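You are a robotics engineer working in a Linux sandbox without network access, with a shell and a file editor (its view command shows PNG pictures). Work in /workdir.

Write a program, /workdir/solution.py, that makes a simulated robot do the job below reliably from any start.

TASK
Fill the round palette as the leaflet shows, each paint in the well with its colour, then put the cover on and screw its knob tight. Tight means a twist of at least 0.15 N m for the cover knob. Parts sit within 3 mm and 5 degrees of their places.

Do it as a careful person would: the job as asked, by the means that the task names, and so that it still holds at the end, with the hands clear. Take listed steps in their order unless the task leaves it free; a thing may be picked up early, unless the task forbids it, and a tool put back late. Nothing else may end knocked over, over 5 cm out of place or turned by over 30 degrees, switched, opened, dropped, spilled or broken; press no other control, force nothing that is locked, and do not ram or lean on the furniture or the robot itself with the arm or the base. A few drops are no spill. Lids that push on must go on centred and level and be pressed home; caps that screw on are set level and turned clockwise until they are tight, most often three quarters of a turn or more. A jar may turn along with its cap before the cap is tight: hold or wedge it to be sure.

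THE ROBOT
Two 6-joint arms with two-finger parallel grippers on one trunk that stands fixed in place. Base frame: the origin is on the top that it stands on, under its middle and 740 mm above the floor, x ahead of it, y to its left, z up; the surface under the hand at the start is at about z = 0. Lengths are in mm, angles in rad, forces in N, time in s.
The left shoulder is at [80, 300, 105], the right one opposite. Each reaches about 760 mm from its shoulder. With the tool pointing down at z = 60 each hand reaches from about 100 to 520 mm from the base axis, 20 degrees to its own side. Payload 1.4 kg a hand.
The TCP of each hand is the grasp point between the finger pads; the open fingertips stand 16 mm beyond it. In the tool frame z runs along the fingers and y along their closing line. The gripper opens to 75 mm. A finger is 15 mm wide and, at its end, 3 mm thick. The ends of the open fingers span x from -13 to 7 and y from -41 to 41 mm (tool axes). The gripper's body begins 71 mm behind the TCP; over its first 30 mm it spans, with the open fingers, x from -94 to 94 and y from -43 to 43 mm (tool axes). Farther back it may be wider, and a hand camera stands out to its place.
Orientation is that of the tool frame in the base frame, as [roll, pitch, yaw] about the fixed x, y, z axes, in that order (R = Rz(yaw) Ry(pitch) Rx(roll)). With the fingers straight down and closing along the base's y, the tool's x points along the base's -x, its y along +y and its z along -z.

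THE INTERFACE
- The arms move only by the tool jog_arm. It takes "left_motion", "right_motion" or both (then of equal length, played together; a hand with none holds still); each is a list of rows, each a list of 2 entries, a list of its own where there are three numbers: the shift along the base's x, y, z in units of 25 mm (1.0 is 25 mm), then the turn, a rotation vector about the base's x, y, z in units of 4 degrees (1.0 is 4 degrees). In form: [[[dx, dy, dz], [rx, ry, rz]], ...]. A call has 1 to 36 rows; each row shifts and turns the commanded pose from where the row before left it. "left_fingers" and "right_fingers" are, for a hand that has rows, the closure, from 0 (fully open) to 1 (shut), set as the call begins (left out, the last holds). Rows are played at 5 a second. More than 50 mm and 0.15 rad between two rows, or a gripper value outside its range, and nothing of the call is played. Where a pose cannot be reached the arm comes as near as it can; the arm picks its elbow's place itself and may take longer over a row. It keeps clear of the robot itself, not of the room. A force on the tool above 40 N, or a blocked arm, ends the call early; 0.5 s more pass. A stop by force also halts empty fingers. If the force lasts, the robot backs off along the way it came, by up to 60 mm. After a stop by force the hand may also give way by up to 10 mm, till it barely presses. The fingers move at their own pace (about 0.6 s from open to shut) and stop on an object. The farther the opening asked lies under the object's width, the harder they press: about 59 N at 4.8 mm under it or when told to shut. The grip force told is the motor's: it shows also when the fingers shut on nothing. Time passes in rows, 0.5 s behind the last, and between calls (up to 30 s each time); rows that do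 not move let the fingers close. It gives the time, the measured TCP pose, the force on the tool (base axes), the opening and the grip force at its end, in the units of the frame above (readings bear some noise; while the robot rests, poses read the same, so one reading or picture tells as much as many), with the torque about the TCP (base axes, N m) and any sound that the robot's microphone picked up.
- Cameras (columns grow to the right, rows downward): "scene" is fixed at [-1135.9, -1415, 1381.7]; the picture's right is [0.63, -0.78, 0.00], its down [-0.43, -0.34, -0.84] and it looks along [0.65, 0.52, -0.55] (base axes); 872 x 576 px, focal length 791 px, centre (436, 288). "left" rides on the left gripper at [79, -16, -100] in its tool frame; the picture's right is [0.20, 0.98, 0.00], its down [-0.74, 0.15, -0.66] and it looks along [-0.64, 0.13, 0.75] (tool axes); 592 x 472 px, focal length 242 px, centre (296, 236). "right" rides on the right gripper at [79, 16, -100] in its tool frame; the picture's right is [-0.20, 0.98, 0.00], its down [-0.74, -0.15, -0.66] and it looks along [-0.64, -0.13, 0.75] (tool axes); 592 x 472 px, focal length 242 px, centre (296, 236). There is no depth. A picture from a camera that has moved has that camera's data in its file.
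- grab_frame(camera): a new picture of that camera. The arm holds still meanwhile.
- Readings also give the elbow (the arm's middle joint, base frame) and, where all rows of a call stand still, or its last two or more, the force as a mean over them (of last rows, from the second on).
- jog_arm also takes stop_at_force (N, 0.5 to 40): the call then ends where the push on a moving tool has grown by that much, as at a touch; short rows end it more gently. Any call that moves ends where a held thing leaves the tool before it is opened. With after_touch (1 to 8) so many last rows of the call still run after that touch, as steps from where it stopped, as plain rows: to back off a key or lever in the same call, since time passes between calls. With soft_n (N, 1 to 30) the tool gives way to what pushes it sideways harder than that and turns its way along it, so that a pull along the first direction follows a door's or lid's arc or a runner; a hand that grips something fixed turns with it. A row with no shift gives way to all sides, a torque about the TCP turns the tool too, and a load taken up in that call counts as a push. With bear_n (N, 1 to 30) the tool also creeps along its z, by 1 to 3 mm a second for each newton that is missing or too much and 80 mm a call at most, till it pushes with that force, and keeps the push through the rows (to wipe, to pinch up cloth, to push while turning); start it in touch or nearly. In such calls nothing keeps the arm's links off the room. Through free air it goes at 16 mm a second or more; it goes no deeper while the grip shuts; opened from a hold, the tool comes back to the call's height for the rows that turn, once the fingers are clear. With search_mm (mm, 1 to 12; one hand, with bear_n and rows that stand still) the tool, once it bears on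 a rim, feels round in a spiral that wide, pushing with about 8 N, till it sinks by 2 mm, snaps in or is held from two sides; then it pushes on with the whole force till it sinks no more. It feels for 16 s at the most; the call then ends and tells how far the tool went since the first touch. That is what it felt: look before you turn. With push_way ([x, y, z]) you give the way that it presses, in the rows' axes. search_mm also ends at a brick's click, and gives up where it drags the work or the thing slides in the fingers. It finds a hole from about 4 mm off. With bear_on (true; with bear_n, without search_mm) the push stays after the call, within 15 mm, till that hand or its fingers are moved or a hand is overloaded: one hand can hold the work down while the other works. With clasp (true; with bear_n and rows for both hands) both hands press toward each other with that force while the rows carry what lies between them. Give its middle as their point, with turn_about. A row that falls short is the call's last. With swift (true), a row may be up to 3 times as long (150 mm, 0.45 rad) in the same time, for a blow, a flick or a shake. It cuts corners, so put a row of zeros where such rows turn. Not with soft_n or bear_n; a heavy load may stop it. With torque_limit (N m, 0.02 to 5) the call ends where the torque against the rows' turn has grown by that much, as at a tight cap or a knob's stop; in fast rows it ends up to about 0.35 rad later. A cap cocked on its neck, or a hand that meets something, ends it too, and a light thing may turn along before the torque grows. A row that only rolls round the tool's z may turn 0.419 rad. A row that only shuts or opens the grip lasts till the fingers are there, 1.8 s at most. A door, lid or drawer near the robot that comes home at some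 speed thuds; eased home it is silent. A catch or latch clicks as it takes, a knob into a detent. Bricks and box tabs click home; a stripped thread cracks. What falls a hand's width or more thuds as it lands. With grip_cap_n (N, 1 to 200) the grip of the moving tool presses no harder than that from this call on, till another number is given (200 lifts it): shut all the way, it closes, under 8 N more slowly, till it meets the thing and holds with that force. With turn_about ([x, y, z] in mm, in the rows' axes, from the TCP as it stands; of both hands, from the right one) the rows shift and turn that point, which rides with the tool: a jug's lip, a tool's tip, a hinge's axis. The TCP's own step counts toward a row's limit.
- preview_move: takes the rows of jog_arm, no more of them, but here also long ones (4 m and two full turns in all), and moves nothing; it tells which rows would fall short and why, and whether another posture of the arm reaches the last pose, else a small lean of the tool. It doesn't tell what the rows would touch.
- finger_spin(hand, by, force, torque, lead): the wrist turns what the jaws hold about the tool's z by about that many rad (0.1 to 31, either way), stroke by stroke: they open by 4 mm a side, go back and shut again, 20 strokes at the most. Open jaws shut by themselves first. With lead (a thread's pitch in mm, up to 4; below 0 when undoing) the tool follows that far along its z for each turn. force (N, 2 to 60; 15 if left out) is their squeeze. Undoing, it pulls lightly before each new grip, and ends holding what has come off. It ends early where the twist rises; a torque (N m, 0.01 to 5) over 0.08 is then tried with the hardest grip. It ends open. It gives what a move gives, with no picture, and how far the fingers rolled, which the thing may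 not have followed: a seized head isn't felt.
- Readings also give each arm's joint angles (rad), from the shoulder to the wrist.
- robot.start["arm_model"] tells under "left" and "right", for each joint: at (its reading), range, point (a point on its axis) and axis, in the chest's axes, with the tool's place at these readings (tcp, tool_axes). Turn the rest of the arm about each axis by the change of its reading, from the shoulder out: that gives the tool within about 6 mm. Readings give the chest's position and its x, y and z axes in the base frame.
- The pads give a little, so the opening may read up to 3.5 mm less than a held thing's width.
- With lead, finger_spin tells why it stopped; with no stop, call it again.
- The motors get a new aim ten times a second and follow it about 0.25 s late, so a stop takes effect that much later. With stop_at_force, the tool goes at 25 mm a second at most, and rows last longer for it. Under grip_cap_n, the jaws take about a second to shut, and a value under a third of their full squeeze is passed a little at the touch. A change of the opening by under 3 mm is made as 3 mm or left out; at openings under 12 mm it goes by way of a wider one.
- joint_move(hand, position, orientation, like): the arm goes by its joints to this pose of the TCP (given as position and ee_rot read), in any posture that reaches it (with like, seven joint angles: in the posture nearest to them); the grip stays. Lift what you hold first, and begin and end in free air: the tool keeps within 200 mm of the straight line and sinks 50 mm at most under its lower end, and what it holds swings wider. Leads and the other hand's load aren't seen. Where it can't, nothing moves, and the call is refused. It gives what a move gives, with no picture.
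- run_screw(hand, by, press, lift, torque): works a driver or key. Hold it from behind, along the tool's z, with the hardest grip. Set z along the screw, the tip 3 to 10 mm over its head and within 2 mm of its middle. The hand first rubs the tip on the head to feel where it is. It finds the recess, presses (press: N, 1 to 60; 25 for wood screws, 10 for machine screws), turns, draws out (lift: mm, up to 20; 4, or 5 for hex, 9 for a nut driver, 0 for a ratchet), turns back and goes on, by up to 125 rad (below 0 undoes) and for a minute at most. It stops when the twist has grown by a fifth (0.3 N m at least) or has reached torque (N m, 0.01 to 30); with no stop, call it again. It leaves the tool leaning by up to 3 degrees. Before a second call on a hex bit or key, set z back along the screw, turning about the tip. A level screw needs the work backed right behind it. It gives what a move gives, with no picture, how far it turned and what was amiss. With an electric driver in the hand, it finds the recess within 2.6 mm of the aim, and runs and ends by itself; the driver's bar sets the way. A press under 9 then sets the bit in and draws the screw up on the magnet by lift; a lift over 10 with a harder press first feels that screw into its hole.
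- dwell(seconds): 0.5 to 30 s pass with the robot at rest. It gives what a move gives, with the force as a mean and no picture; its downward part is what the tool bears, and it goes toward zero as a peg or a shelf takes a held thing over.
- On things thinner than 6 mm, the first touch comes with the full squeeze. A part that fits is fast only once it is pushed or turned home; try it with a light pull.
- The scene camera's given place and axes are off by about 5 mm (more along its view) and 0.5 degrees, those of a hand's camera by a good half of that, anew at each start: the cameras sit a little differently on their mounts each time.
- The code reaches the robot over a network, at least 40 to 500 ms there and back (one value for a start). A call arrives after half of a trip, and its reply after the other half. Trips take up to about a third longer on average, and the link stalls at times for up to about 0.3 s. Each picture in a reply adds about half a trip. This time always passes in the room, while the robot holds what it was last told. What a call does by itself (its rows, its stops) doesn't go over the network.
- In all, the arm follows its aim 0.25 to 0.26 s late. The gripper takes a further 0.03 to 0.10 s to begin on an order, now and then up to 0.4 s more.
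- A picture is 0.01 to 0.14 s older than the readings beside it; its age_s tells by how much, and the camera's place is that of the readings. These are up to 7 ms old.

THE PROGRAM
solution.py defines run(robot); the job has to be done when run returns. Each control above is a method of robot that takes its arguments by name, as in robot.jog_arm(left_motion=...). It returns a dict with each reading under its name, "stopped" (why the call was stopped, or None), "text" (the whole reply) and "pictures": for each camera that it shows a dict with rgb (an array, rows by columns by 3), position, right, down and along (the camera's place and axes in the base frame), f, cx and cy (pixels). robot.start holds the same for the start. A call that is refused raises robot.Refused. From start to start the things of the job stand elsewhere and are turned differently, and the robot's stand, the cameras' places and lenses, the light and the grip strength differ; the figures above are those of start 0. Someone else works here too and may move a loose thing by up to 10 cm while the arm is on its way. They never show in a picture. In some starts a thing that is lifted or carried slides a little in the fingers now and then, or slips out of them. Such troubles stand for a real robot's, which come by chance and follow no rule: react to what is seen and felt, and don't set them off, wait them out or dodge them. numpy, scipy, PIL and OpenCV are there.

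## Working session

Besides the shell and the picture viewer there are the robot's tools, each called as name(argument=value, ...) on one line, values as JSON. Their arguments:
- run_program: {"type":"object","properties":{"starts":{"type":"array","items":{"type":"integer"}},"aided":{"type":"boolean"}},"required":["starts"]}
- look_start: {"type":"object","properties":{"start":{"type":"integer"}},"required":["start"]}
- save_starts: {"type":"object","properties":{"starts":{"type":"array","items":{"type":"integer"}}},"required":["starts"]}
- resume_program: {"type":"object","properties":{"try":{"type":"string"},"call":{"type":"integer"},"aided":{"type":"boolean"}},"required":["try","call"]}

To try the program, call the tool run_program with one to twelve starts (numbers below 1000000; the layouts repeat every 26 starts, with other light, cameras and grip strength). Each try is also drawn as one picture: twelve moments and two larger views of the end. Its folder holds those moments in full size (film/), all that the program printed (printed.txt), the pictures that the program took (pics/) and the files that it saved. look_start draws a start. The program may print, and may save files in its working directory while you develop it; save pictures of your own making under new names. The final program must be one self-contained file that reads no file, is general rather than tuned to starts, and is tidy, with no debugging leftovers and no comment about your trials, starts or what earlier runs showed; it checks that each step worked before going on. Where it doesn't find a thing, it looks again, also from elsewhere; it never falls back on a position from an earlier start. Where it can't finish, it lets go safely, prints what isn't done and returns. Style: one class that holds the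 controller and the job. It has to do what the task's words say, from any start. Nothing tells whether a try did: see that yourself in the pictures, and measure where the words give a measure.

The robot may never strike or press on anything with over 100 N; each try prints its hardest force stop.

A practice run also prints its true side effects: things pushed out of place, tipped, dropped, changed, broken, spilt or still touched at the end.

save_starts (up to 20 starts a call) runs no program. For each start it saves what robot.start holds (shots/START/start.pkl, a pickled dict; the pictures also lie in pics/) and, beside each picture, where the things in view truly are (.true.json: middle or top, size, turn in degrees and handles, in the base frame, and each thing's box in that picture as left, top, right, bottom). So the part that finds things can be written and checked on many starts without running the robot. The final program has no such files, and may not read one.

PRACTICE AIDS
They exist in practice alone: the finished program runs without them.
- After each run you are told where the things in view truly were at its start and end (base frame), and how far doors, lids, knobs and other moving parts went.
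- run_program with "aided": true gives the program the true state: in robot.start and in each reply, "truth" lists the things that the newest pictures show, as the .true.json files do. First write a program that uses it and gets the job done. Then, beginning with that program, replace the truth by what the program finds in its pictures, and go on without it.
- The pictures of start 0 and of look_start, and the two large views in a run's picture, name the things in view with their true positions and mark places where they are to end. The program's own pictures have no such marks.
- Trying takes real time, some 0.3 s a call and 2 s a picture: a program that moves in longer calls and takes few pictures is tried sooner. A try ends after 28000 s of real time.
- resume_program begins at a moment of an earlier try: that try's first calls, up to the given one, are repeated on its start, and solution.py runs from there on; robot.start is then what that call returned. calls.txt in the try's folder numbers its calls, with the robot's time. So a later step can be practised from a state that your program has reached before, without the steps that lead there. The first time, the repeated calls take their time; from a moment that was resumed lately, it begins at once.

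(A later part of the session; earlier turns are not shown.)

View /workdir/tmp/a.png

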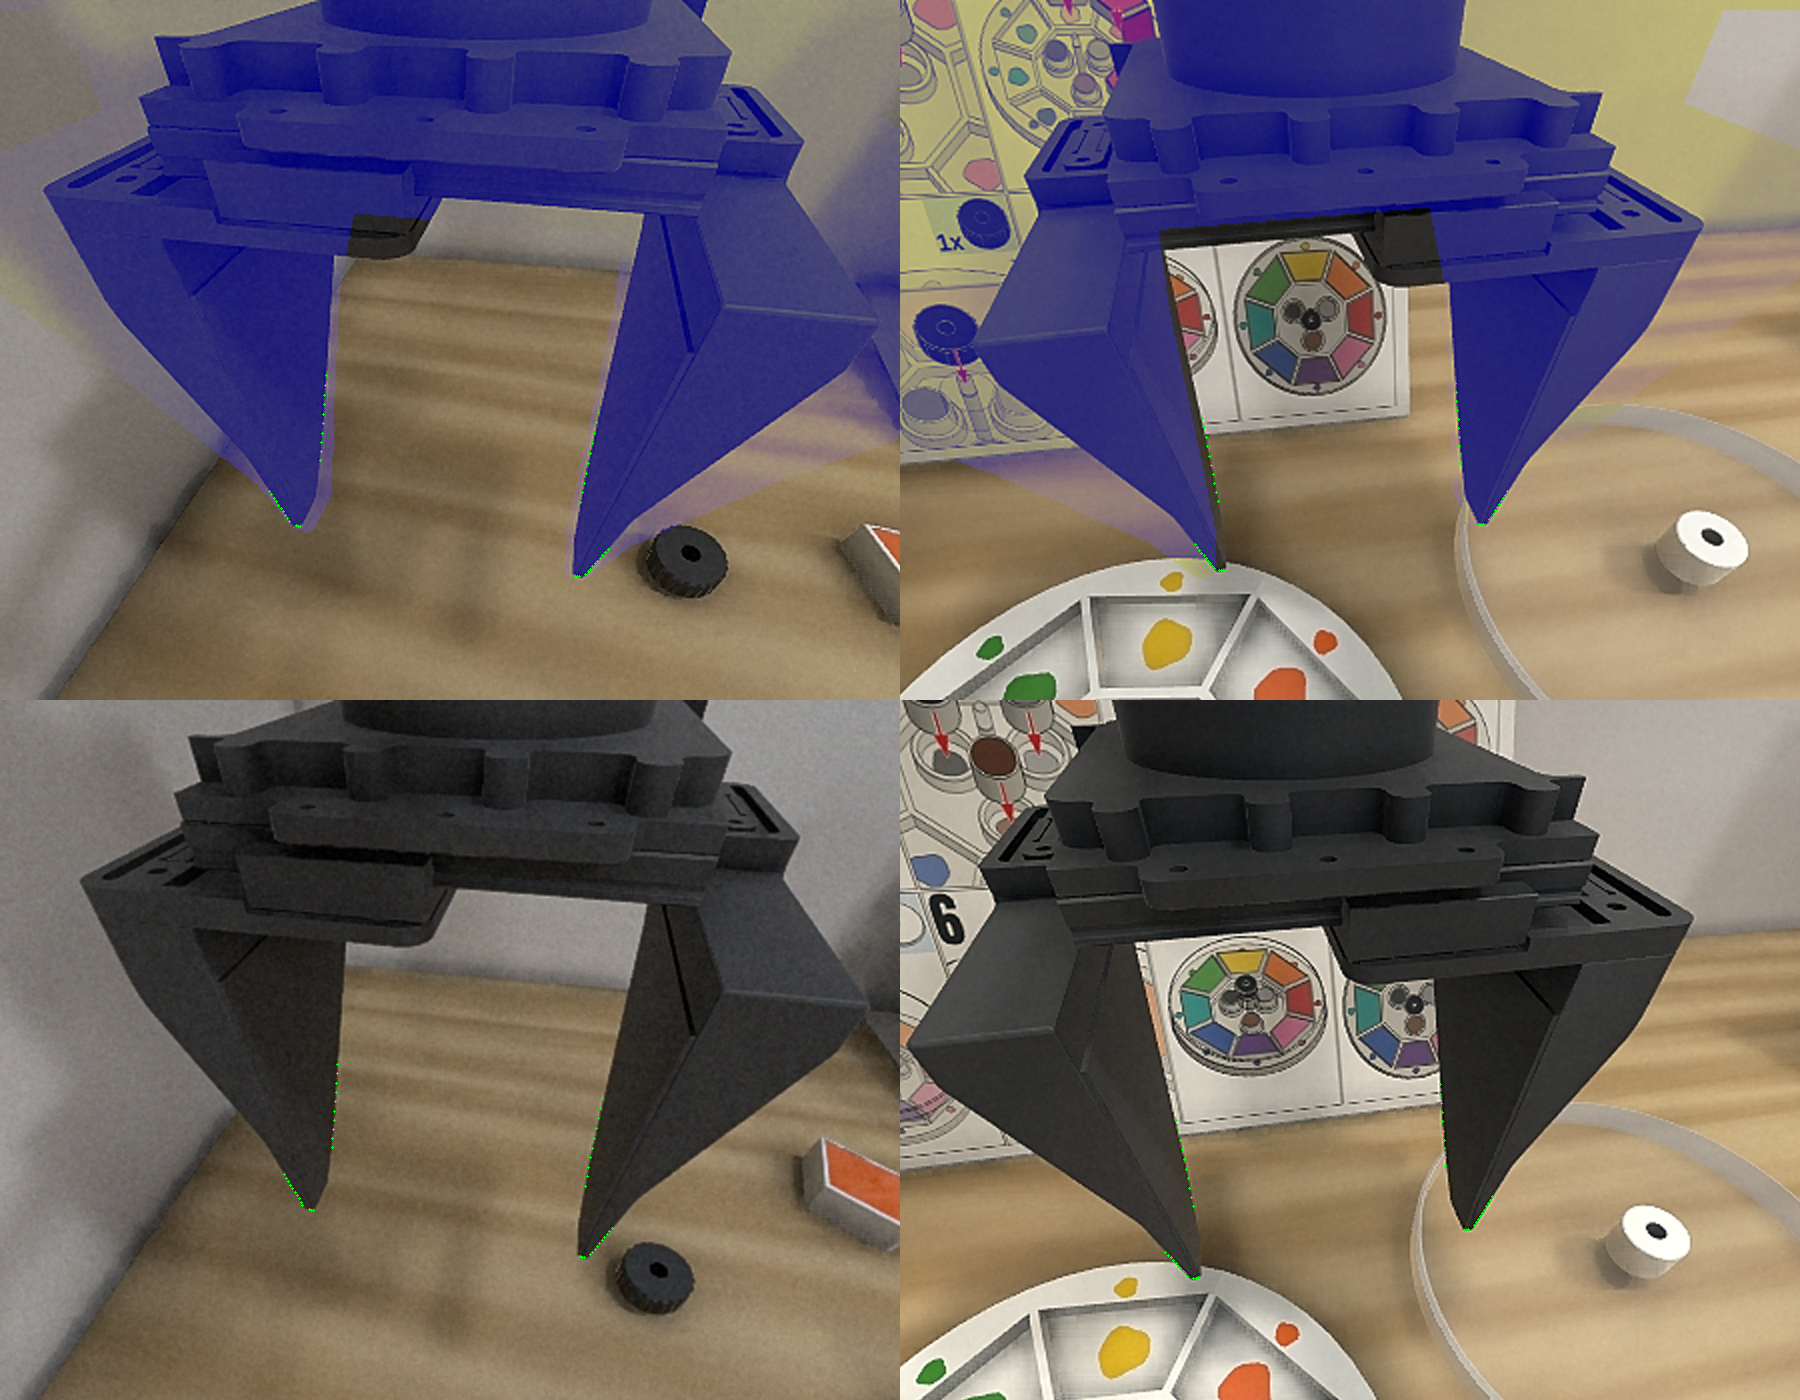

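```bash
cd /workdir && ls && cat build.sh && cat src/a_head.py && cat src/b_model.py
```

```text
__pycache__
build.sh
core.py
dev0.py
dev1.py
dev2.py
dev3.py
dev4.py
dev5.py
dev6.py
dev7.py
dev8.py
dev9.py
devlib.py
kin.py
mont.py
pics
runs
shots
solution.py
src
start0
tmp
#!/bin/bash
cd /workdir; cat src/[a-y]_*.py > core.py
"""Fill the colour-wheel palette, put its cover on and screw the knob tight.

Every part is found by fitting its outline to the pictures of the hand cameras.  A Kalman filter
over these fits calibrates both arms while they work.  The right hand does all the fitting and
aligns each part with its seat in one and the same picture; parts beyond its reach, or lying the
wrong way round for its wrist, are first set down on a free spot.  Lengths are in mm.
"""
import itertools
from types import SimpleNamespace

import cv2
import numpy as np
from scipy.spatial.transform import Rotation

DEG = np.pi / 180
HANDS = ("left", "right")

# The parts, in the leaflet's order, with the bearing of their seats on the palette.
POTS = {"black": 60, "grey": 300, "brown": 180}
PANS = {"pink": 225, "red": 270, "orange": 315, "yellow": 0,
        "green": 45, "teal": 90, "blue": 135, "purple": 180}
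PARTS = [*POTS, *PANS, "cover", "knob"]
THINGS = ["palette", *PARTS]

# Paints in a white-balanced picture: hue, its tolerance, least saturation, colour against white.
PAINTS = {"pink": (330, 15, 0.22, (1.0, 0.54, 0.77)), "red": (0, 9, 0.35, (0.76, 0.24, 0.24)),
          "orange": (18, 8, 0.5, (0.94, 0.44, 0.22)), "yellow": (47, 8, 0.56, (0.95, 0.78, 0.17)),
          "green": (110, 28, 0.25, (0.31, 0.62, 0.25)), "teal": (183, 20, 0.28, (0.2, 0.67, 0.69)),
          "blue": (227, 19, 0.3, (0.25, 0.36, 0.74)), "purple": (272, 22, 0.25, (0.4, 0.24, 0.58))}

# The palette.
PALETTE_RADIUS, RIM_Z, FLOOR_Z, POST_Z = 113.0, 16.0, 6.5, 70.0
WELL_RADIUS, RING_RADIUS, DAB_RADII = 74.0, 28.54, (75.2, 100.65)

# Each kind of part: height, width between the fingers, radius of its footprint.
HEIGHT = {"pan": 20.0, "pot": 20.0, "cover": 37.0, "knob": 17.0}
WIDTH = {"pan": 38.8, "pot": 27.0, "cover": 28.0, "knob": 32.0}
RADIUS = {"pan": 41.0, "pot": 13.5, "cover": 111.0, "knob": 16.0, "palette": PALETTE_RADIUS}

# The arms: joint angles are counted from the posture with the upper arm up and the tool down.
UPPER_ARM, FOREARM, WRIST, SHOULDER = 264.0, np.array([245.0, 0, 60]), 74.0, 20.0
TCP_FROM_WRIST = np.array([44.0, 0, 166.3])
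TOOL_DOWN = np.diag([-1.0, 1, -1, 1])
OPEN_WIDTH, TIP_Z = 75.0, 15.0
FRICTION_BAND = np.array([6, 12, 10, 9, 9, 7]) * 1e-3
JOINT_PLAY = np.array([2.5, 1, 1, 1.5, 1.8, 1.2]) * 1e-3
ARM_STATES = 16


def kind_of(name):
    return "pan" if name in PANS else "pot" if name in POTS else name


def frame(position=(0, 0, 0), turn=(0, 0, 0)):
    """A 4 x 4 pose from a position and a rotation vector."""
    pose = np.eye(4)
    pose[:3, :3] = cv2.Rodrigues(np.array(turn, float))[0]
    pose[:3, 3] = position
    return pose


def upright(x, y, z=0.0, yaw=0.0):
    return frame((x, y, z), (0, 0, yaw))


def inverse(pose):
    return np.linalg.inv(pose)


def carry(pose, points):
    return np.asarray(points, float) @ pose[:3, :3].T + pose[:3, 3]


def nudged(pose, step):
    """The pose turned about its own origin by step[:3] and shifted by step[3:], in outer axes."""
    moved = frame(turn=step[:3]) @ pose
    moved[:3, 3] = pose[:3, 3] + step[3:]
    return moved


def raised(pose, height):
    return frame((0, 0, height)) @ pose


def difference(pose, origin):
    """The step that nudges origin into pose."""
    turn = Rotation.from_matrix(pose[:3, :3] @ origin[:3, :3].T).as_rotvec()
    return np.r_[turn, pose[:3, 3] - origin[:3, 3]]


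def yaw_of(pose):
    return np.arctan2(pose[1, 0] - pose[0, 1], pose[0, 0] + pose[1, 1])


def lean_of(pose):
    return np.arccos(np.clip(pose[2, 2], -1, 1))


def wrapped(angle):
    return (angle + np.pi) % (2 * np.pi) - np.pi


def length(vector):
    return np.linalg.norm(vector, axis=-1)


def unit(vector):
    return vector / np.maximum(length(vector), 1e-9)[..., None]


def spokes(count):
    """Level unit vectors, evenly spread."""
    angle = np.arange(count) * 2 * np.pi / count
    return np.stack([np.cos(angle), np.sin(angle), 0 * angle], 1)


def grid(reach, step):
    """Level offsets on a square grid."""
    ticks = np.arange(-reach, reach + 1e-6, step)
    return np.stack(np.broadcast_arrays(ticks[:, None], ticks, 0.0), -1).reshape(-1, 3)


def seat_of(name):
    """Where a part belongs, in the palette's frame."""
    if name in PANS:
        return upright(0, 0, FLOOR_Z, PANS[name] * DEG) @ upright(WELL_RADIUS, 0)
    if name in POTS:
        return upright(0, 0, FLOOR_Z, POTS[name] * DEG) @ upright(RING_RADIUS, 0)
    return upright(0, 0, RIM_Z + (HEIGHT["cover"] if name == "knob" else 0))


# An outline is an array of edge samples.  Each has four vectors: its place, the edge's
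# direction, the way to its brighter side, and the side from which it shows (zero: all sides).

def line(start, end, count, bright, shows=(0, 0, 0)):
    start, end = np.array(start, float), np.array(end, float)
    places = start + (end - start) * np.linspace(0.1, 0.9, count)[:, None]
    return np.stack(np.broadcast_arrays(places, unit(end - start), bright, shows), 1)


def circle(centre, radius, count, bright, shows=0):
    out = spokes(count)
    return np.stack([centre + radius * out, np.cross([0, 0, 1], out), bright * out, shows * out], 1)


def placed(pose, outline):
    moved = outline @ pose[:3, :3].T
    moved[:, 0] += pose[:3, 3]
    return moved


def trapezoid(inset, z):
    """The corners of a pan, clockwise from above, drawn in by inset."""
    def corner(x, side):
        half = (WELL_RADIUS + x) * np.tan(np.pi / 8) - (2.45 + inset) / np.cos(np.pi / 8)
        return x, side * half, z
    x = WIDTH["pan"] / 2 - inset
    return np.array([corner(x, 1), corner(x, -1), corner(-x, -1), corner(-x, 1)])


def polygon(corners, spacing, shows=0):
    """The sides of a level clockwise polygon that is darker than what surrounds it."""
    sides = []
    for start, end in zip(corners, np.roll(corners, -1, 0)):
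        out = unit(np.cross([0, 0, 1], end - start))
        sides.append(line(start, end, round(length(end - start) / spacing), out, shows * out))
    return np.concatenate(sides)


def palette_outline():
    edges = [circle([0, 0, RIM_Z], PALETTE_RADIUS, 160, -1)]
    for name in PANS:
        well = seat_of(name)
        edges.append(placed(well, polygon(trapezoid(-0.58, RIM_Z - FLOOR_Z), 5)))
        edges.append(placed(well, line((-24.1, -20, RIM_Z - FLOOR_Z), (-24.1, 20, RIM_Z - FLOOR_Z),
                                       8, (1, 0, 0))))
    for name in POTS:
        centre = np.r_[seat_of(name)[:2, 3], RIM_Z]
        edges += [circle(centre, 14.08, 20, 1), circle(centre, 17.12, 20, -1)]
    return np.concatenate(edges)


def finger_outline(side):
    """The silhouette of the end of a wide open finger, in the tool's frame."""
    y = side * OPEN_WIDTH / 2
    return np.concatenate([
        line((7, y + side * FP[0], 13), (7, y + side * FP[1], -3), 10, (0, side, 0)),
        line((FP[2], y, 9), (FP[3], y, -16), 10, (0, -side, 0)),
        line((6, y + side * 0.5, FP[4]), (6, y + side * 2, FP[4]), 3, (0, 0, 1))])


FP = [3.5, 8, -9, -24, 15]
OUTLINES = {
    "palette": palette_outline(),
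    "pan": np.concatenate([polygon(trapezoid(1.6, 20), 2.5, 1), polygon(trapezoid(1.6, 19), 2.5, -1)]),
    "pot": np.concatenate([circle([0, 0, 20], 11.9, 40, 1), circle([0, 0, 20], 13.5, 40, -1)]),
    "cover": np.concatenate([circle([0, 0, 37], 4.5, 24, 1), circle([0, 0, 37], 14, 40, -1)]),
    "knob": np.concatenate([circle([0, 0, 17], 4.2, 20, 1), circle([0, 0, 17], 15.7, 48, 1, -1),
                            circle([0, 0, 0], 15.7, 48, 1, 1)]),
}


def cylinder(radius, bottom, top):
    rim = radius * spokes(16)
    return np.concatenate([rim + [0, 0, bottom], rim + [0, 0, top]])


# Convex hulls of what hides other things.
HULLS = {"pan": np.concatenate([trapezoid(0, 0), trapezoid(0, 20)]), "pot": cylinder(13.5, 0, 20),
         "cover": cylinder(14, 17, 37), "knob": cylinder(16, 0, 17), "palette": cylinder(4, 6, POST_Z)}

# Sections through a finger, from its tip to its root: z, the two ends in x, thickness.
FINGER = [(15.5, -5, 7, 3), (-4, -17, 8, 9), (-35, -37, 10, 27), (-58, -68, 12, 44), (-72, -94, 14, 44)]


def gripper_hulls(width):
    """Convex pieces of the gripper with its fingers width apart, in the tool's frame."""
    hulls = [np.array(list(itertools.product((-94, 2), (-50, 50), (-71, -100))), float)]
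    for side in (-1, 1):
        rings = [[(x, side * (width / 2 + y), z) for x in (back, front) for y in (0, thick)]
                 for z, back, front, thick in FINGER]
        hulls += [np.array(low + high, float) for low, high in zip(rings, rings[1:])]
    return hulls


def project(view, points):
    """Pixels of points in the base frame; those behind the camera land outside the picture."""
    local = (points - view.pose[:3, 3]) @ view.pose[:3, :3]
    return view.focal * local[..., :2] / np.maximum(local[..., 2:], 5.0) + view.centre


def cast(view, pixels, z):
    """Where the rays through these pixels meet the level z."""
    flat = (np.asarray(pixels, float) - view.centre) / view.focal
    rays = np.concatenate([flat, np.ones_like(flat[..., :1])], -1) @ view.pose[:3, :3].T
    return view.pose[:3, 3] + rays * (z - view.pose[2, 3]) / np.minimum(rays[..., 2:], -0.05)


def sample(image, pixels):
    """Nearest values of an image at pixels; zero outside it."""
    column, row = np.moveaxis(np.floor(np.clip(pixels, -1, 9999)).astype(int), -1, 0)
    inside = (column >= 0) & (row >= 0) & (column < image.shape[1]) & (row < image.shape[0])
    values = image[np.where(inside, row, 0), np.where(inside, column, 0)]
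    values[~inside] = 0
    return values


def paint_mask(hsv, colour):
    hue, tolerance, saturation, _ = PAINTS[colour]
    off = np.abs((hsv[..., 0] - hue + 180) % 360 - 180)
    return (off < tolerance) & (hsv[..., 1] > saturation) & (hsv[..., 2] > 25)


class Failure(Exception):
    """A step did not work out."""


class PaletteJob:
    """The controller of both arms, and the job that they do."""

    def __init__(self, robot):
        self.robot = robot
        self.readings = robot.start
        self.arms = {hand: self.new_arm(hand) for hand in HANDS}
        self.state = np.zeros(2 * ARM_STATES + 3 * len(THINGS))
        self.covariance = np.eye(len(self.state))
        self.known = {}         # name: its last seen pose in the base frame
        self.seated = {}        # name: its pose in the palette's frame
        for hand in HANDS:
            self.init_calibration(hand)

    # ------------------------------------------------------------ kinematics and calibration

    def new_arm(self, hand):
        picture = self.readings["pictures"][hand]
        camera = frame(picture["position"])
        camera[:3, :3] = Rotation.from_matrix(
            np.stack([picture[axis] for axis in ("right", "down", "along")], 1)).as_matrix()
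        foot = self.readings["arm_model"][hand]["point"][0]
        first = ARM_STATES * HANDS.index(hand)
        tool = self.read_tool(hand)
        return SimpleNamespace(
            base=np.array([foot[0], foot[1], 0]) + self.readings["chest position"],
            mount=inverse(tool) @ camera, command=tool, states=slice(first, first + ARM_STATES),
            bias=np.zeros(6), held=None, grip=None)

    def read_tool(self, hand):
        turn = Rotation.from_euler("xyz", self.readings[hand + "_ee_rot"]).as_rotvec()
        return frame(self.readings[hand + "_position"], turn)

    def read_joints(self, hand):
        q = self.readings[hand + "_joint angles"]
        side = 1 if hand == "right" else -1
        joints = np.array([side * q[0], q[1], q[3] - np.pi / 2, q[4] - np.pi / 2,
                           side * (np.pi / 2 - q[5]), -side * q[6]])
        from_pose = self.solve(hand, self.read_tool(hand))
        if from_pose is None or np.abs(from_pose - joints).max() > 0.01:
            return joints
        return (joints + from_pose) / 2

    def chain(self, hand, joints):
        """The nominal tool pose at these joint angles, and a point and the axis of each joint."""
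        offsets = [self.arms[hand].base, (SHOULDER, 0, 0), (0, 0, UPPER_ARM), FOREARM,
                   (0, 0, -WRIST), (0, 0, 0)]
        pose, points, axes = np.eye(4), [], []
        for offset, index, angle in zip(offsets, (2, 1, 1, 1, 0, 2), joints):
            pose = pose @ frame(offset, np.eye(3)[index] * angle)
            points.append(pose[:3, 3])
            axes.append(pose[:3, index])
        return pose @ TOOL_DOWN @ frame(TCP_FROM_WRIST), np.array(points), np.array(axes)

    def solve(self, hand, tool):
        """The nominal joint angles for a tool pose, or None if it is too far away."""
        wrist = carry(tool, -TCP_FROM_WRIST) - self.arms[hand].base
        swing = np.arctan2(wrist[1], wrist[0])
        turn = upright(0, 0, 0, -swing) @ tool @ TOOL_DOWN
        pitch, sway = np.arctan2(turn[0, 2], turn[2, 2]), -np.arcsin(turn[1, 2])
        x = length(wrist[:2]) - SHOULDER + WRIST * np.sin(pitch)
        z = wrist[2] + WRIST * np.cos(pitch)
        span, forearm = np.hypot(x, z), length(FOREARM)
        if not 60 < span < UPPER_ARM + forearm - 1:
            return None
        shoulder = np.arctan2(x, z) - np.arccos(
            (UPPER_ARM ** 2 + span ** 2 - forearm ** 2) / (2 * UPPER_ARM * span))
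        elbow = np.arccos((span ** 2 - UPPER_ARM ** 2 - forearm ** 2) / (2 * UPPER_ARM * forearm))
        elbow -= np.arctan2(FOREARM[0], FOREARM[2])
        return np.array([swing, shoulder, elbow, pitch - shoulder - elbow, sway,
                         np.arctan2(turn[1, 0], turn[1, 1])])

    def loads(self, hand, joints):
        """Roughly, the torque of the arm's own weight on each joint, in N m."""
        tool, points, axes = self.chain(hand, joints)
        centres = np.array([points[1:3].mean(0), points[2:4].mean(0), points[4] + 50 * tool[:3, 2]])
        weights = np.array([0.012, 0.010, 0.013])
        beyond = np.arange(6)[:, None] <= [1, 2, 5]
        torques = np.cross(centres - points[:, None], [0, 0, -1.0]) * (weights * beyond)[..., None]
        return (torques.sum(1) * axes).sum(1)

    def joint_errors(self, hand, joints):
        """How far the true joint angles lie from those read: offsets, and sag under load."""
        values = self.state[self.arms[hand].states]
        return values[:6] + np.r_[0, values[6:10], 0] * self.loads(hand, joints)

    def tool_pose(self, hand):
        """Where the tool truly is, as far as the calibration tells."""
        joints = self.read_joints(hand)
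        return self.chain(hand, joints + self.joint_errors(hand, joints))[0]

    def joints_for(self, hand, tool):
        """The joint readings at which the tool truly has this pose, or None."""
        joints = self.solve(hand, tool)
        return None if joints is None else joints - self.joint_errors(hand, joints)

    def mount_of(self, hand):
        arm = self.arms[hand]
        return nudged(arm.mount, self.state[arm.states][10:])

    def sensitivity(self, hand, joints, point):
        """How a thing seen at point turns and shifts with each of the arm's calibration values."""
        tool, points, axes = self.chain(hand, joints)
        camera = (tool @ self.arms[hand].mount)[:3, 3]
        by_joint = np.hstack([axes, np.cross(axes, point - points)])
        by_sag = (by_joint * self.loads(hand, joints)[:, None])[1:5]
        own = tool[:3, :3].T
        return np.vstack([by_joint, by_sag, np.hstack([own, np.cross(own, point - camera)]),
                          np.hstack([0 * own, own])]).T

    def init_calibration(self, hand):
        """The joints may read some degrees wrong, but so that the TCP is only some mm off."""
        states = self.arms[hand].states
        self.state[states][6:10] = [0.0008, 0.002, 0.009, 0.009]
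        spread = np.r_[np.array([1, 1.5, 2, 3.5, 2, 3.5]) * DEG, 0.0008, 0.002, 0.004, 0.006,
                       [0.2 * DEG] * 3, [3.0] * 3]
        self.covariance[states, states] = np.diag(spread ** 2)
        joints = self.read_joints(hand)
        rows = np.zeros((3, len(self.state)))
        rows[:, states.start:states.start + 6] = self.sensitivity(
            hand, joints, self.read_tool(hand)[:3, 3])[3:, :6]
        self.learn(rows, np.zeros(3), np.eye(3) * 4.0 ** 2)

    def learn(self, rows, residual, noise):
        """One Kalman update."""
        spread = rows @ self.covariance @ rows.T + noise
        gain = np.linalg.solve(spread, rows @ self.covariance).T
        self.state += gain @ residual
        self.covariance -= gain @ spread @ gain.T
        self.covariance = (self.covariance + self.covariance.T) / 2

    @staticmethod
    def states_of(name):
        first = 2 * ARM_STATES + 3 * THINGS.index(name)
        return slice(first, first + 3)

    def reset_place(self, name, pose):
        """Take a thing to lie roughly at pose, wherever it was before."""
        states = self.states_of(name)
        self.state[states] = [yaw_of(pose), pose[0, 3], pose[1, 3]]
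        self.covariance[states, :] = self.covariance[:, states] = 0
        self.covariance[states, states] = np.diag([0.5, 30.0, 30.0]) ** 2

    def absorb(self, view, name, fit):
        """Learn from the sight of a thing.  Gives its pose, or None if it isn't flat on the table."""
        states, arm = self.states_of(name), self.arms[view.hand]
        by_arm = self.sensitivity(view.hand, view.joints, fit.pose[:3, 3])
        rows = np.zeros((6, len(self.state)))
        rows[:, arm.states] = -by_arm
        rows[2:5, states] = np.eye(3)
        play = by_arm[:, :6] * JOINT_PLAY
        noise = fit.covariance + play @ play.T
        self.covariance[states, states] += np.diag([0.001, 0.1, 0.1]) ** 2
        for fresh in (name not in self.known, True):
            if fresh:
                self.reset_place(name, fit.pose)
            yaw, x, y = self.state[states]
            if kind_of(name) not in ("pan", "palette"):
                yaw = yaw_of(fit.pose)
            residual = difference(fit.pose, upright(x, y, 0, yaw))
            pull = np.linalg.solve(rows @ self.covariance @ rows.T + noise, residual)
            if residual @ pull < 30:
                self.learn(rows, residual, noise)
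                before = view.pose
                self.pose_view(view)
                return view.pose @ inverse(before) @ nudged(fit.pose, -fit.covariance @ pull)
        return None
```

```bash
cd /workdir && cat src/c_see.py && cat devlib.py && cat mont.py
```

```text
    # ------------------------------------------------------------ seeing

    def look(self, hand):
        """A new picture of a hand's camera, ready for fitting."""
        return self.new_view(hand, self.robot.grab_frame(camera=hand)["pictures"][hand])

    def new_view(self, hand, picture):
        rgb = np.asarray(picture["rgb"], np.float32)
        view = SimpleNamespace(
            hand=hand, joints=self.read_joints(hand), focal=picture["f"], channels={},
            centre=np.array([picture["cx"], picture["cy"]]), width=self.readings[hand + "_grip_width"])
        self.pose_view(view)
        body = np.array([(x, y, z) for x, z in ((-14, -105), (-14, -115), (-6, -80)) for y in range(-15, 16)])
        patch = cv2.blur(rgb, (9, 9))
        grey = sample(patch, np.minimum(project(view, carry(view.tool, body)), [591, 465])).mean(0)
        view.rgb = rgb * (32 / np.maximum(grey, 5)).astype(np.float32)
        view.hsv = cv2.cvtColor(cv2.GaussianBlur(view.rgb, (0, 0), 1.0), cv2.COLOR_RGB2HSV)
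        view.clear = self.unhidden(view, np.ones(rgb.shape[:2], np.uint8),
                                   [carry(view.tool, hull) for hull in gripper_hulls(view.width)])
        return view

    def pose_view(self, view):
        view.tool = self.chain(view.hand, view.joints + self.joint_errors(view.hand, view.joints))[0]
        view.pose = view.tool @ self.mount_of(view.hand)

    @staticmethod
    def unhidden(view, clear, hulls):
        """A copy of the mask clear without what lies behind these hulls, or at the border."""
        clear = clear.copy()
        for hull in hulls:
            if ((hull - view.pose[:3, 3]) @ view.pose[:3, 2]).min() > 5:
                corners = cv2.convexHull(np.round(project(view, hull)).astype(np.int32))
                cv2.fillConvexPoly(clear, corners, 0)
                cv2.polylines(clear, [corners], True, 0, 5)
        cv2.rectangle(clear, (0, 0), (clear.shape[1] - 1, clear.shape[0] - 1), 0, 7)
        return clear

    @staticmethod
    def channel(view, name):
        """The grey picture in which a thing's outline shows best, and its blurred gradient."""
        key = name if name in PANS else "dark" if name in ("knob", "fingers") else "white"
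        if key not in view.channels:
            if key in PANS:
                tint = np.array(PAINTS[key][3], np.float32)
                image = view.rgb @ unit(tint.mean() - tint).astype(np.float32)
            else:
                image = view.rgb.mean(2) if key == "dark" else view.rgb[..., 1:].mean(2)
            soft = cv2.GaussianBlur(image, (0, 0), 1.1)
            gradient = np.stack(np.gradient(soft)[::-1], -1)
            view.channels[key] = cv2.GaussianBlur(image, (0, 0), 0.6), gradient
        return view.channels[key]

    @staticmethod
    def edge_pixels(view, edges, shifts=np.zeros(3)):
        """Pixels of placed edges, their normals towards the bright side, and which of them show."""
        places = edges[:, 0] + shifts
        pixels = project(view, places)
        along = unit(project(view, places + 0.2 * edges[:, 1]) - pixels)
        normals = np.stack([-along[..., 1], along[..., 0]], -1)
        bright = project(view, places + 0.2 * edges[:, 2]) - pixels
        normals *= np.sign((bright * normals).sum(-1, keepdims=True))
        return pixels, normals, ((view.pose[:3, 3] - places) * edges[:, 3]).sum(-1) >= 0

    def match(self, view, name, outline, pose, shifts, clear):
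        """For each shift of pose, how well the outline lies on edges of the picture (0 to 1)."""
        edges = placed(pose, outline[::1 + len(outline) // 70])
        pixels, normals, shows = self.edge_pixels(view, edges, shifts[:, None])
        shows &= sample(clear, pixels) > 0
        gradient = sample(self.channel(view, name)[1], pixels)
        strength = (gradient * normals).sum(-1) / (length(gradient) + 2.0)
        return (strength * shows).sum(1) / (shows.sum(1) + 0.15 * len(edges))

    def best_match(self, view, name, outline, poses, shifts, clear):
        scores = np.array([self.match(view, name, outline, pose, shifts, clear) for pose in poses])
        which, shift = np.unravel_index(scores.argmax(), scores.shape)
        return frame(shifts[shift]) @ poses[which]

    @staticmethod
    def find_edges(image, pixels, normals, reach):
        """How far along each normal the steepest rise lies, and whether there is a clear one."""
        steps = np.arange(-reach - 1, reach + 1.01, 0.25)
        spots = pixels[:, None] + normals[:, None] * steps[:, None] - 0.5
        along = (normals[:, ::-1] * [-1, 1])[:, None]
        profile = sum(cv2.remap(image, (spots + side * along).astype(np.float32), None, cv2.INTER_CUBIC,
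                                borderMode=cv2.BORDER_REPLICATE) for side in (-1, 0, 1)) / 3
        rise = profile[:, 4:] - profile[:, :-4]
        peak = rise[:, 1:-1].argmax(1) + 1
        before, top, after = (rise[np.arange(len(peak)), peak + i] for i in (-1, 0, 1))
        offsets = steps[peak + 2] + 0.125 * np.clip(
            (before - after) / np.minimum(before - 2 * top + after, -1e-6), -2, 2)
        return offsets, (top > 3.5) & (np.abs(offsets) < reach)

    def fit(self, view, name, outline, pose, prior, clear, reaches=(4, 3, 2, 1.5, 1.5)):
        """Fit an outline to the picture, starting from pose.  prior is a pose and its covariance."""
        image, stiffness = self.channel(view, name)[0], np.linalg.inv(prior[1])
        for reach in reaches:
            edges = placed(pose, outline)
            pixels, normals, shows = self.edge_pixels(view, edges)
            used = shows & (sample(clear, pixels) > 0)
            if used.sum() < 12:
                return None
            places, pixels, normals = edges[used, 0], pixels[used], normals[used]
            offsets, sharp = self.find_edges(image, pixels, normals, reach)
            by_shift = np.stack([((project(view, places + 0.05 * axis) - pixels) * normals).sum(1)
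                                 for axis in np.eye(3)], 1) / 0.05
            rows = np.hstack([np.cross(places - pose[:3, 3], by_shift), by_shift])
            step, errors = np.zeros(6), offsets
            for scale in np.array([0.7, 0.4, 0.25, 0.25]) * reach:
                weights = sharp / (1 + (errors / scale) ** 2) ** 2 / 0.4 ** 2
                information = rows.T @ (rows * weights[:, None]) + stiffness
                step = np.linalg.solve(information, rows.T @ (weights * offsets)
                                       + stiffness @ difference(prior[0], pose))
                errors = offsets - rows @ step
            pose = nudged(pose, step)
        ray = np.r_[0, 0, 0, pose[:3, 3] - view.pose[:3, 3]] * (0.001 if name == "palette" else 0.006)
        tilt = 0.001 if name == "palette" else 0.006
        covariance = 2 * np.linalg.inv(information) + np.outer(ray, ray) + np.diag([tilt, tilt, 0.001, 0.1, 0.1, 0.1]) ** 2
        return SimpleNamespace(pose=pose, covariance=covariance, count=used.sum(),
                               shown=used.sum() / shows.sum(),
                               quality=(sharp & (np.abs(errors) < 0.7)).mean())

    def table_prior(self, view, pose):
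        """What is known beforehand of a thing that stands level near pose."""
        states = self.arms[view.hand].states
        by_arm = self.sensitivity(view.hand, view.joints, pose[:3, 3])
        doubt = by_arm @ self.covariance[states, states] @ by_arm.T
        return pose, 2 * doubt + np.diag([0.025, 0.025, 0.3, 10, 10, 2.5]) ** 2

    def palette_mask(self, view, palette, names):
        """Where the palette is hidden neither by the named parts nor by the hand and its load."""
        arm = self.arms[view.hand]
        hulls = [carry(palette, HULLS["palette"])]
        hulls += [carry(palette @ self.seated[name], HULLS[kind_of(name)]) for name in names]
        if arm.held:
            hulls.append(carry(view.tool @ arm.grip, HULLS[kind_of(arm.held)]))
        return self.unhidden(view, view.clear, hulls)

    def palette_guess(self, view):
        """The palette's pose from its dabs of colour, or None."""
        dabs, pixels, spots = [], [], []
        for colour, bearing in PANS.items():
            _, _, stats, centres = cv2.connectedComponentsWithStats(
                paint_mask(view.hsv, colour).astype(np.uint8) & view.clear)
            for size, pixel in zip(stats[1:, 4], centres[1:] + 0.5):
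                spot, right, below = cast(view, pixel + [[0, 0], [1, 0], [0, 1]], RIM_Z)
                area = size * length(np.cross(right - spot, below - spot))
                if size < 8 or area < 30 or area > (2500 if colour in self.seated else 550):
                    continue
                radius, z = (DAB_RADII[1], RIM_Z) if area < 130 else (DAB_RADII[0], FLOOR_Z)
                if area >= 130 and colour in self.seated:
                    z += HEIGHT["pan"]
                dabs.append([radius * np.cos(bearing * DEG), radius * np.sin(bearing * DEG), z])
                pixels.append(pixel)
                spots.append(cast(view, pixel, z))
        dabs, pixels, spots = np.array(dabs), np.array(pixels), np.array(spots)
        pose, agreed = None, np.zeros(len(dabs), bool)
        for i, j in itertools.combinations(range(len(dabs)), 2):
            model, seen = (dabs[i] - dabs[j])[:2], (spots[i] - spots[j])[:2]
            if length(model) > 50 and abs(length(seen) / length(model) - 1) < 0.12:
                turn = upright(0, 0, 0, np.arctan2(seen[1], seen[0]) - np.arctan2(model[1], model[0]))
                guess = frame((spots[i] - carry(turn, dabs[i])) * [1, 1, 0]) @ turn
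                near = length(carry(guess, dabs) - spots) < 9
                if near.sum() > max(agreed.sum(), 3):
                    pose, agreed = guess, near
        if pose is None:
            return None
        start, doubt = self.table_prior(view, pose)
        for scale in (8, 4, 2, 1.5, 1.5):
            now = project(view, carry(pose, dabs[agreed]))
            rows = np.stack([(project(view, carry(nudged(pose, 1e-3 * axis), dabs[agreed])) - now).ravel()
                             for axis in np.eye(6)], 1) / 1e-3
            errors = pixels[agreed] - now
            weights = np.repeat(1 / (1 + (length(errors) / scale) ** 2), 2)
            stiffness = np.linalg.inv(doubt)
            pose = nudged(pose, np.linalg.solve(
                rows.T @ (rows * weights[:, None]) + stiffness,
                rows.T @ (weights * errors.ravel()) + stiffness @ difference(start, pose)))
        return pose

    def see_palette(self, view):
        """The palette's pose in this view, or None."""
        outline, fits = OUTLINES["palette"], []
        for guess in (self.palette_guess(view), self.known.get("palette")):
            if guess is None:
                continue
            clear = self.palette_mask(view, guess, self.seated)
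            guess = self.best_match(view, "palette", outline, [guess], grid(4.5, 1.5), clear)
            level = upright(*guess[:2, 3], 0, yaw_of(guess))
            fit = self.fit(view, "palette", outline, guess, self.table_prior(view, level), clear)
            if fit and fit.count > 60 and fit.quality > 0.55:
                fits.append(fit)
                if fit.quality > 0.7:
                    break
        if not fits:
            return None
        fit = max(fits, key=lambda found: found.quality)
        pose = self.absorb(view, "palette", fit)
        if pose is not None:
            self.known["palette"] = upright(*pose[:2, 3], 0, yaw_of(pose))
        self.last_fit = fit
        return pose

    def guesses(self, view, name):
        """Poses on the table at which the picture may show a part, the likeliest first."""
        kind, top = kind_of(name), HEIGHT[kind_of(name)]
        outline, found = OUTLINES[kind], []
        if kind == "pan":
            _, _, stats, centres = cv2.connectedComponentsWithStats(
                paint_mask(view.hsv, name).astype(np.uint8) & view.clear)
            for size, pixel in zip(stats[1:, 4], centres[1:] + 0.5):
                spot, right, below = cast(view, pixel + [[0, 0], [1, 0], [0, 1]], top)
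                area = size * length(np.cross(right - spot, below - spot))
                if size > 100 and 600 < area < 3200 and length(spot - view.pose[:3, 3]) < 480:
                    poses = [upright(*spot[:2], 0, yaw) for yaw in np.arange(0, 360, 6) * DEG]
                    found.append(self.best_match(view, name, outline, poses,
                                                 grid(6 if area > 1400 else 12, 2), view.clear))
            return found
        shifts = grid(330, 1.5) + view.tool[:3, 3] * [1, 1, 0]
        pixels = project(view, shifts + [0, 0, top])
        hue, saturation, value = sample(view.hsv, pixels).T
        wood = (hue > 25) & (hue < 50) & (saturation > 0.2) & (value > 30)
        keep = ~wood & (value < (85 if kind != "pot" else 999)) & (sample(view.clear, pixels) > 0)
        shifts = shifts[keep]
        scores = self.match(view, name, outline[::2], np.eye(4), shifts, view.clear)
        while len(found) < 6 and len(scores) and scores.max() > 0.2:
            best = shifts[scores.argmax()]
            found.append(frame(best))
            scores[length(shifts - best) < 12] = 0
        return found

    def looks_like(self, view, name, pose):
        """Whether the colours at this pose are those of the named part."""
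        kind = kind_of(name)

        def colours(points):
            pixels = project(view, carry(pose, points + [0, 0, HEIGHT[kind]]))
            return sample(view.hsv, pixels[sample(view.clear, pixels) > 0])

        inside = colours(np.concatenate([radius * spokes(16) for radius in (6.5, 8, 9.5)]))
        if len(inside) < 10:
            return False
        _, saturation, value = np.median(inside, 0)
        if kind == "pan":
            return paint_mask(colours(grid(14, 2)), name).mean() > 0.4
        if kind == "knob":
            return value < 75 and saturation < 0.3
        if kind == "cover":
            return value > 65 and saturation < 0.2 and colours(spokes(8) * 2)[:, 2].sum() < 8 * 0.7 * value
        pixels = project(view, carry(pose, 12.7 * spokes(32) + [0, 0, HEIGHT[kind]]))
        white = np.percentile(sample(view.rgb, pixels)[:, 1], 70)
        shade = np.percentile(inside[:, 2], 20) / max(white, 1)
        self.last_colour = (saturation, shade)
        if saturation > 0.2:
            return name == "brown" and abs((np.median(inside[:, 0]) - 12 + 180) % 360 - 180) < 15
        return name == "black" and shade < 0.45 or name == "grey" and 0.55 < shade < 0.95

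    def see_part(self, view, name):
        """The pose of a part that stands on the table, or None."""
        outline = OUTLINES[kind_of(name)]

        def starts():
            if name in self.known:
                yield self.best_match(view, name, outline, [self.known[name]], grid(12, 1), view.clear)
            yield from self.guesses(view, name)

        for guess in starts():
            fit = self.fit(view, name, outline, guess, self.table_prior(view, guess), view.clear)
            if fit and fit.shown > 0.55 and fit.quality > 0.7 and self.looks_like(view, name, fit.pose):
                pose = self.absorb(view, name, fit)
                if pose is not None:
                    self.known[name] = upright(*pose[:2, 3], 0, yaw_of(pose))
                    self.last_fit = fit
                    return pose
        return None

import pickle,json,importlib,numpy as np,cv2
from core import *
import core
np.set_printoptions(suppress=True,linewidth=170,precision=2)
class Fake:
    def __init__(s,st): s.start=st
def tname(n): return {'palette':'round palette','cover':'palette cover','knob':'cover knob'}.get(n) or f"{n} paint {kind_of(n)}"
def truth(T,n):
    for t in T:
        if t['name']==tname(n): return upright(*t['centre'][:2],t['foot_top_z'][0],(t['yaw']+(90 if n=='palette' else 0))*DEG)
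def draw(view,items,mask=None,scale=2):
    im=np.clip(view.rgb*1.2,0,255).astype(np.uint8)
    if mask is not None: im[mask==0,2]=120
    im=cv2.resize(im,None,fx=scale,fy=scale,interpolation=cv2.INTER_CUBIC)
    for outline,pose in items:
        px,n,sh=PaletteJob.edge_pixels(view,placed(pose,outline))
        for p in px[sh]:
            if np.abs(p).max()<2000: cv2.circle(im,tuple(int(v) for v in p*scale),1,(0,255,0),-1)
    return np.ascontiguousarray(im[::-1,::-1,::-1])
import sys
from PIL import Image, ImageDraw
def mont(files,out,cols=3,scale=1.0,rot=True):
    ims=[]
    for f in files:
        im=Image.open(f).convert('RGB')
        if rot and 'scene' not in f: im=im.rotate(180)
        im=im.resize((int(592*scale),int(472*scale)),Image.LANCZOS)
        ImageDraw.Draw(im).text((3,3),f.split('/')[-1],fill=(255,255,0)); ims.append(im)
    w,h=ims[0].size; rows=(len(ims)+cols-1)//cols
    W=Image.new('RGB',(w*cols,h*rows))
    for i,im in enumerate(ims): W.paste(im,(w*(i%cols),h*(i//cols)))
    W.save(out)
if __name__=='__main__':
    mont(sys.argv[4:],sys.argv[1],int(sys.argv[2]),float(sys.argv[3]))
```

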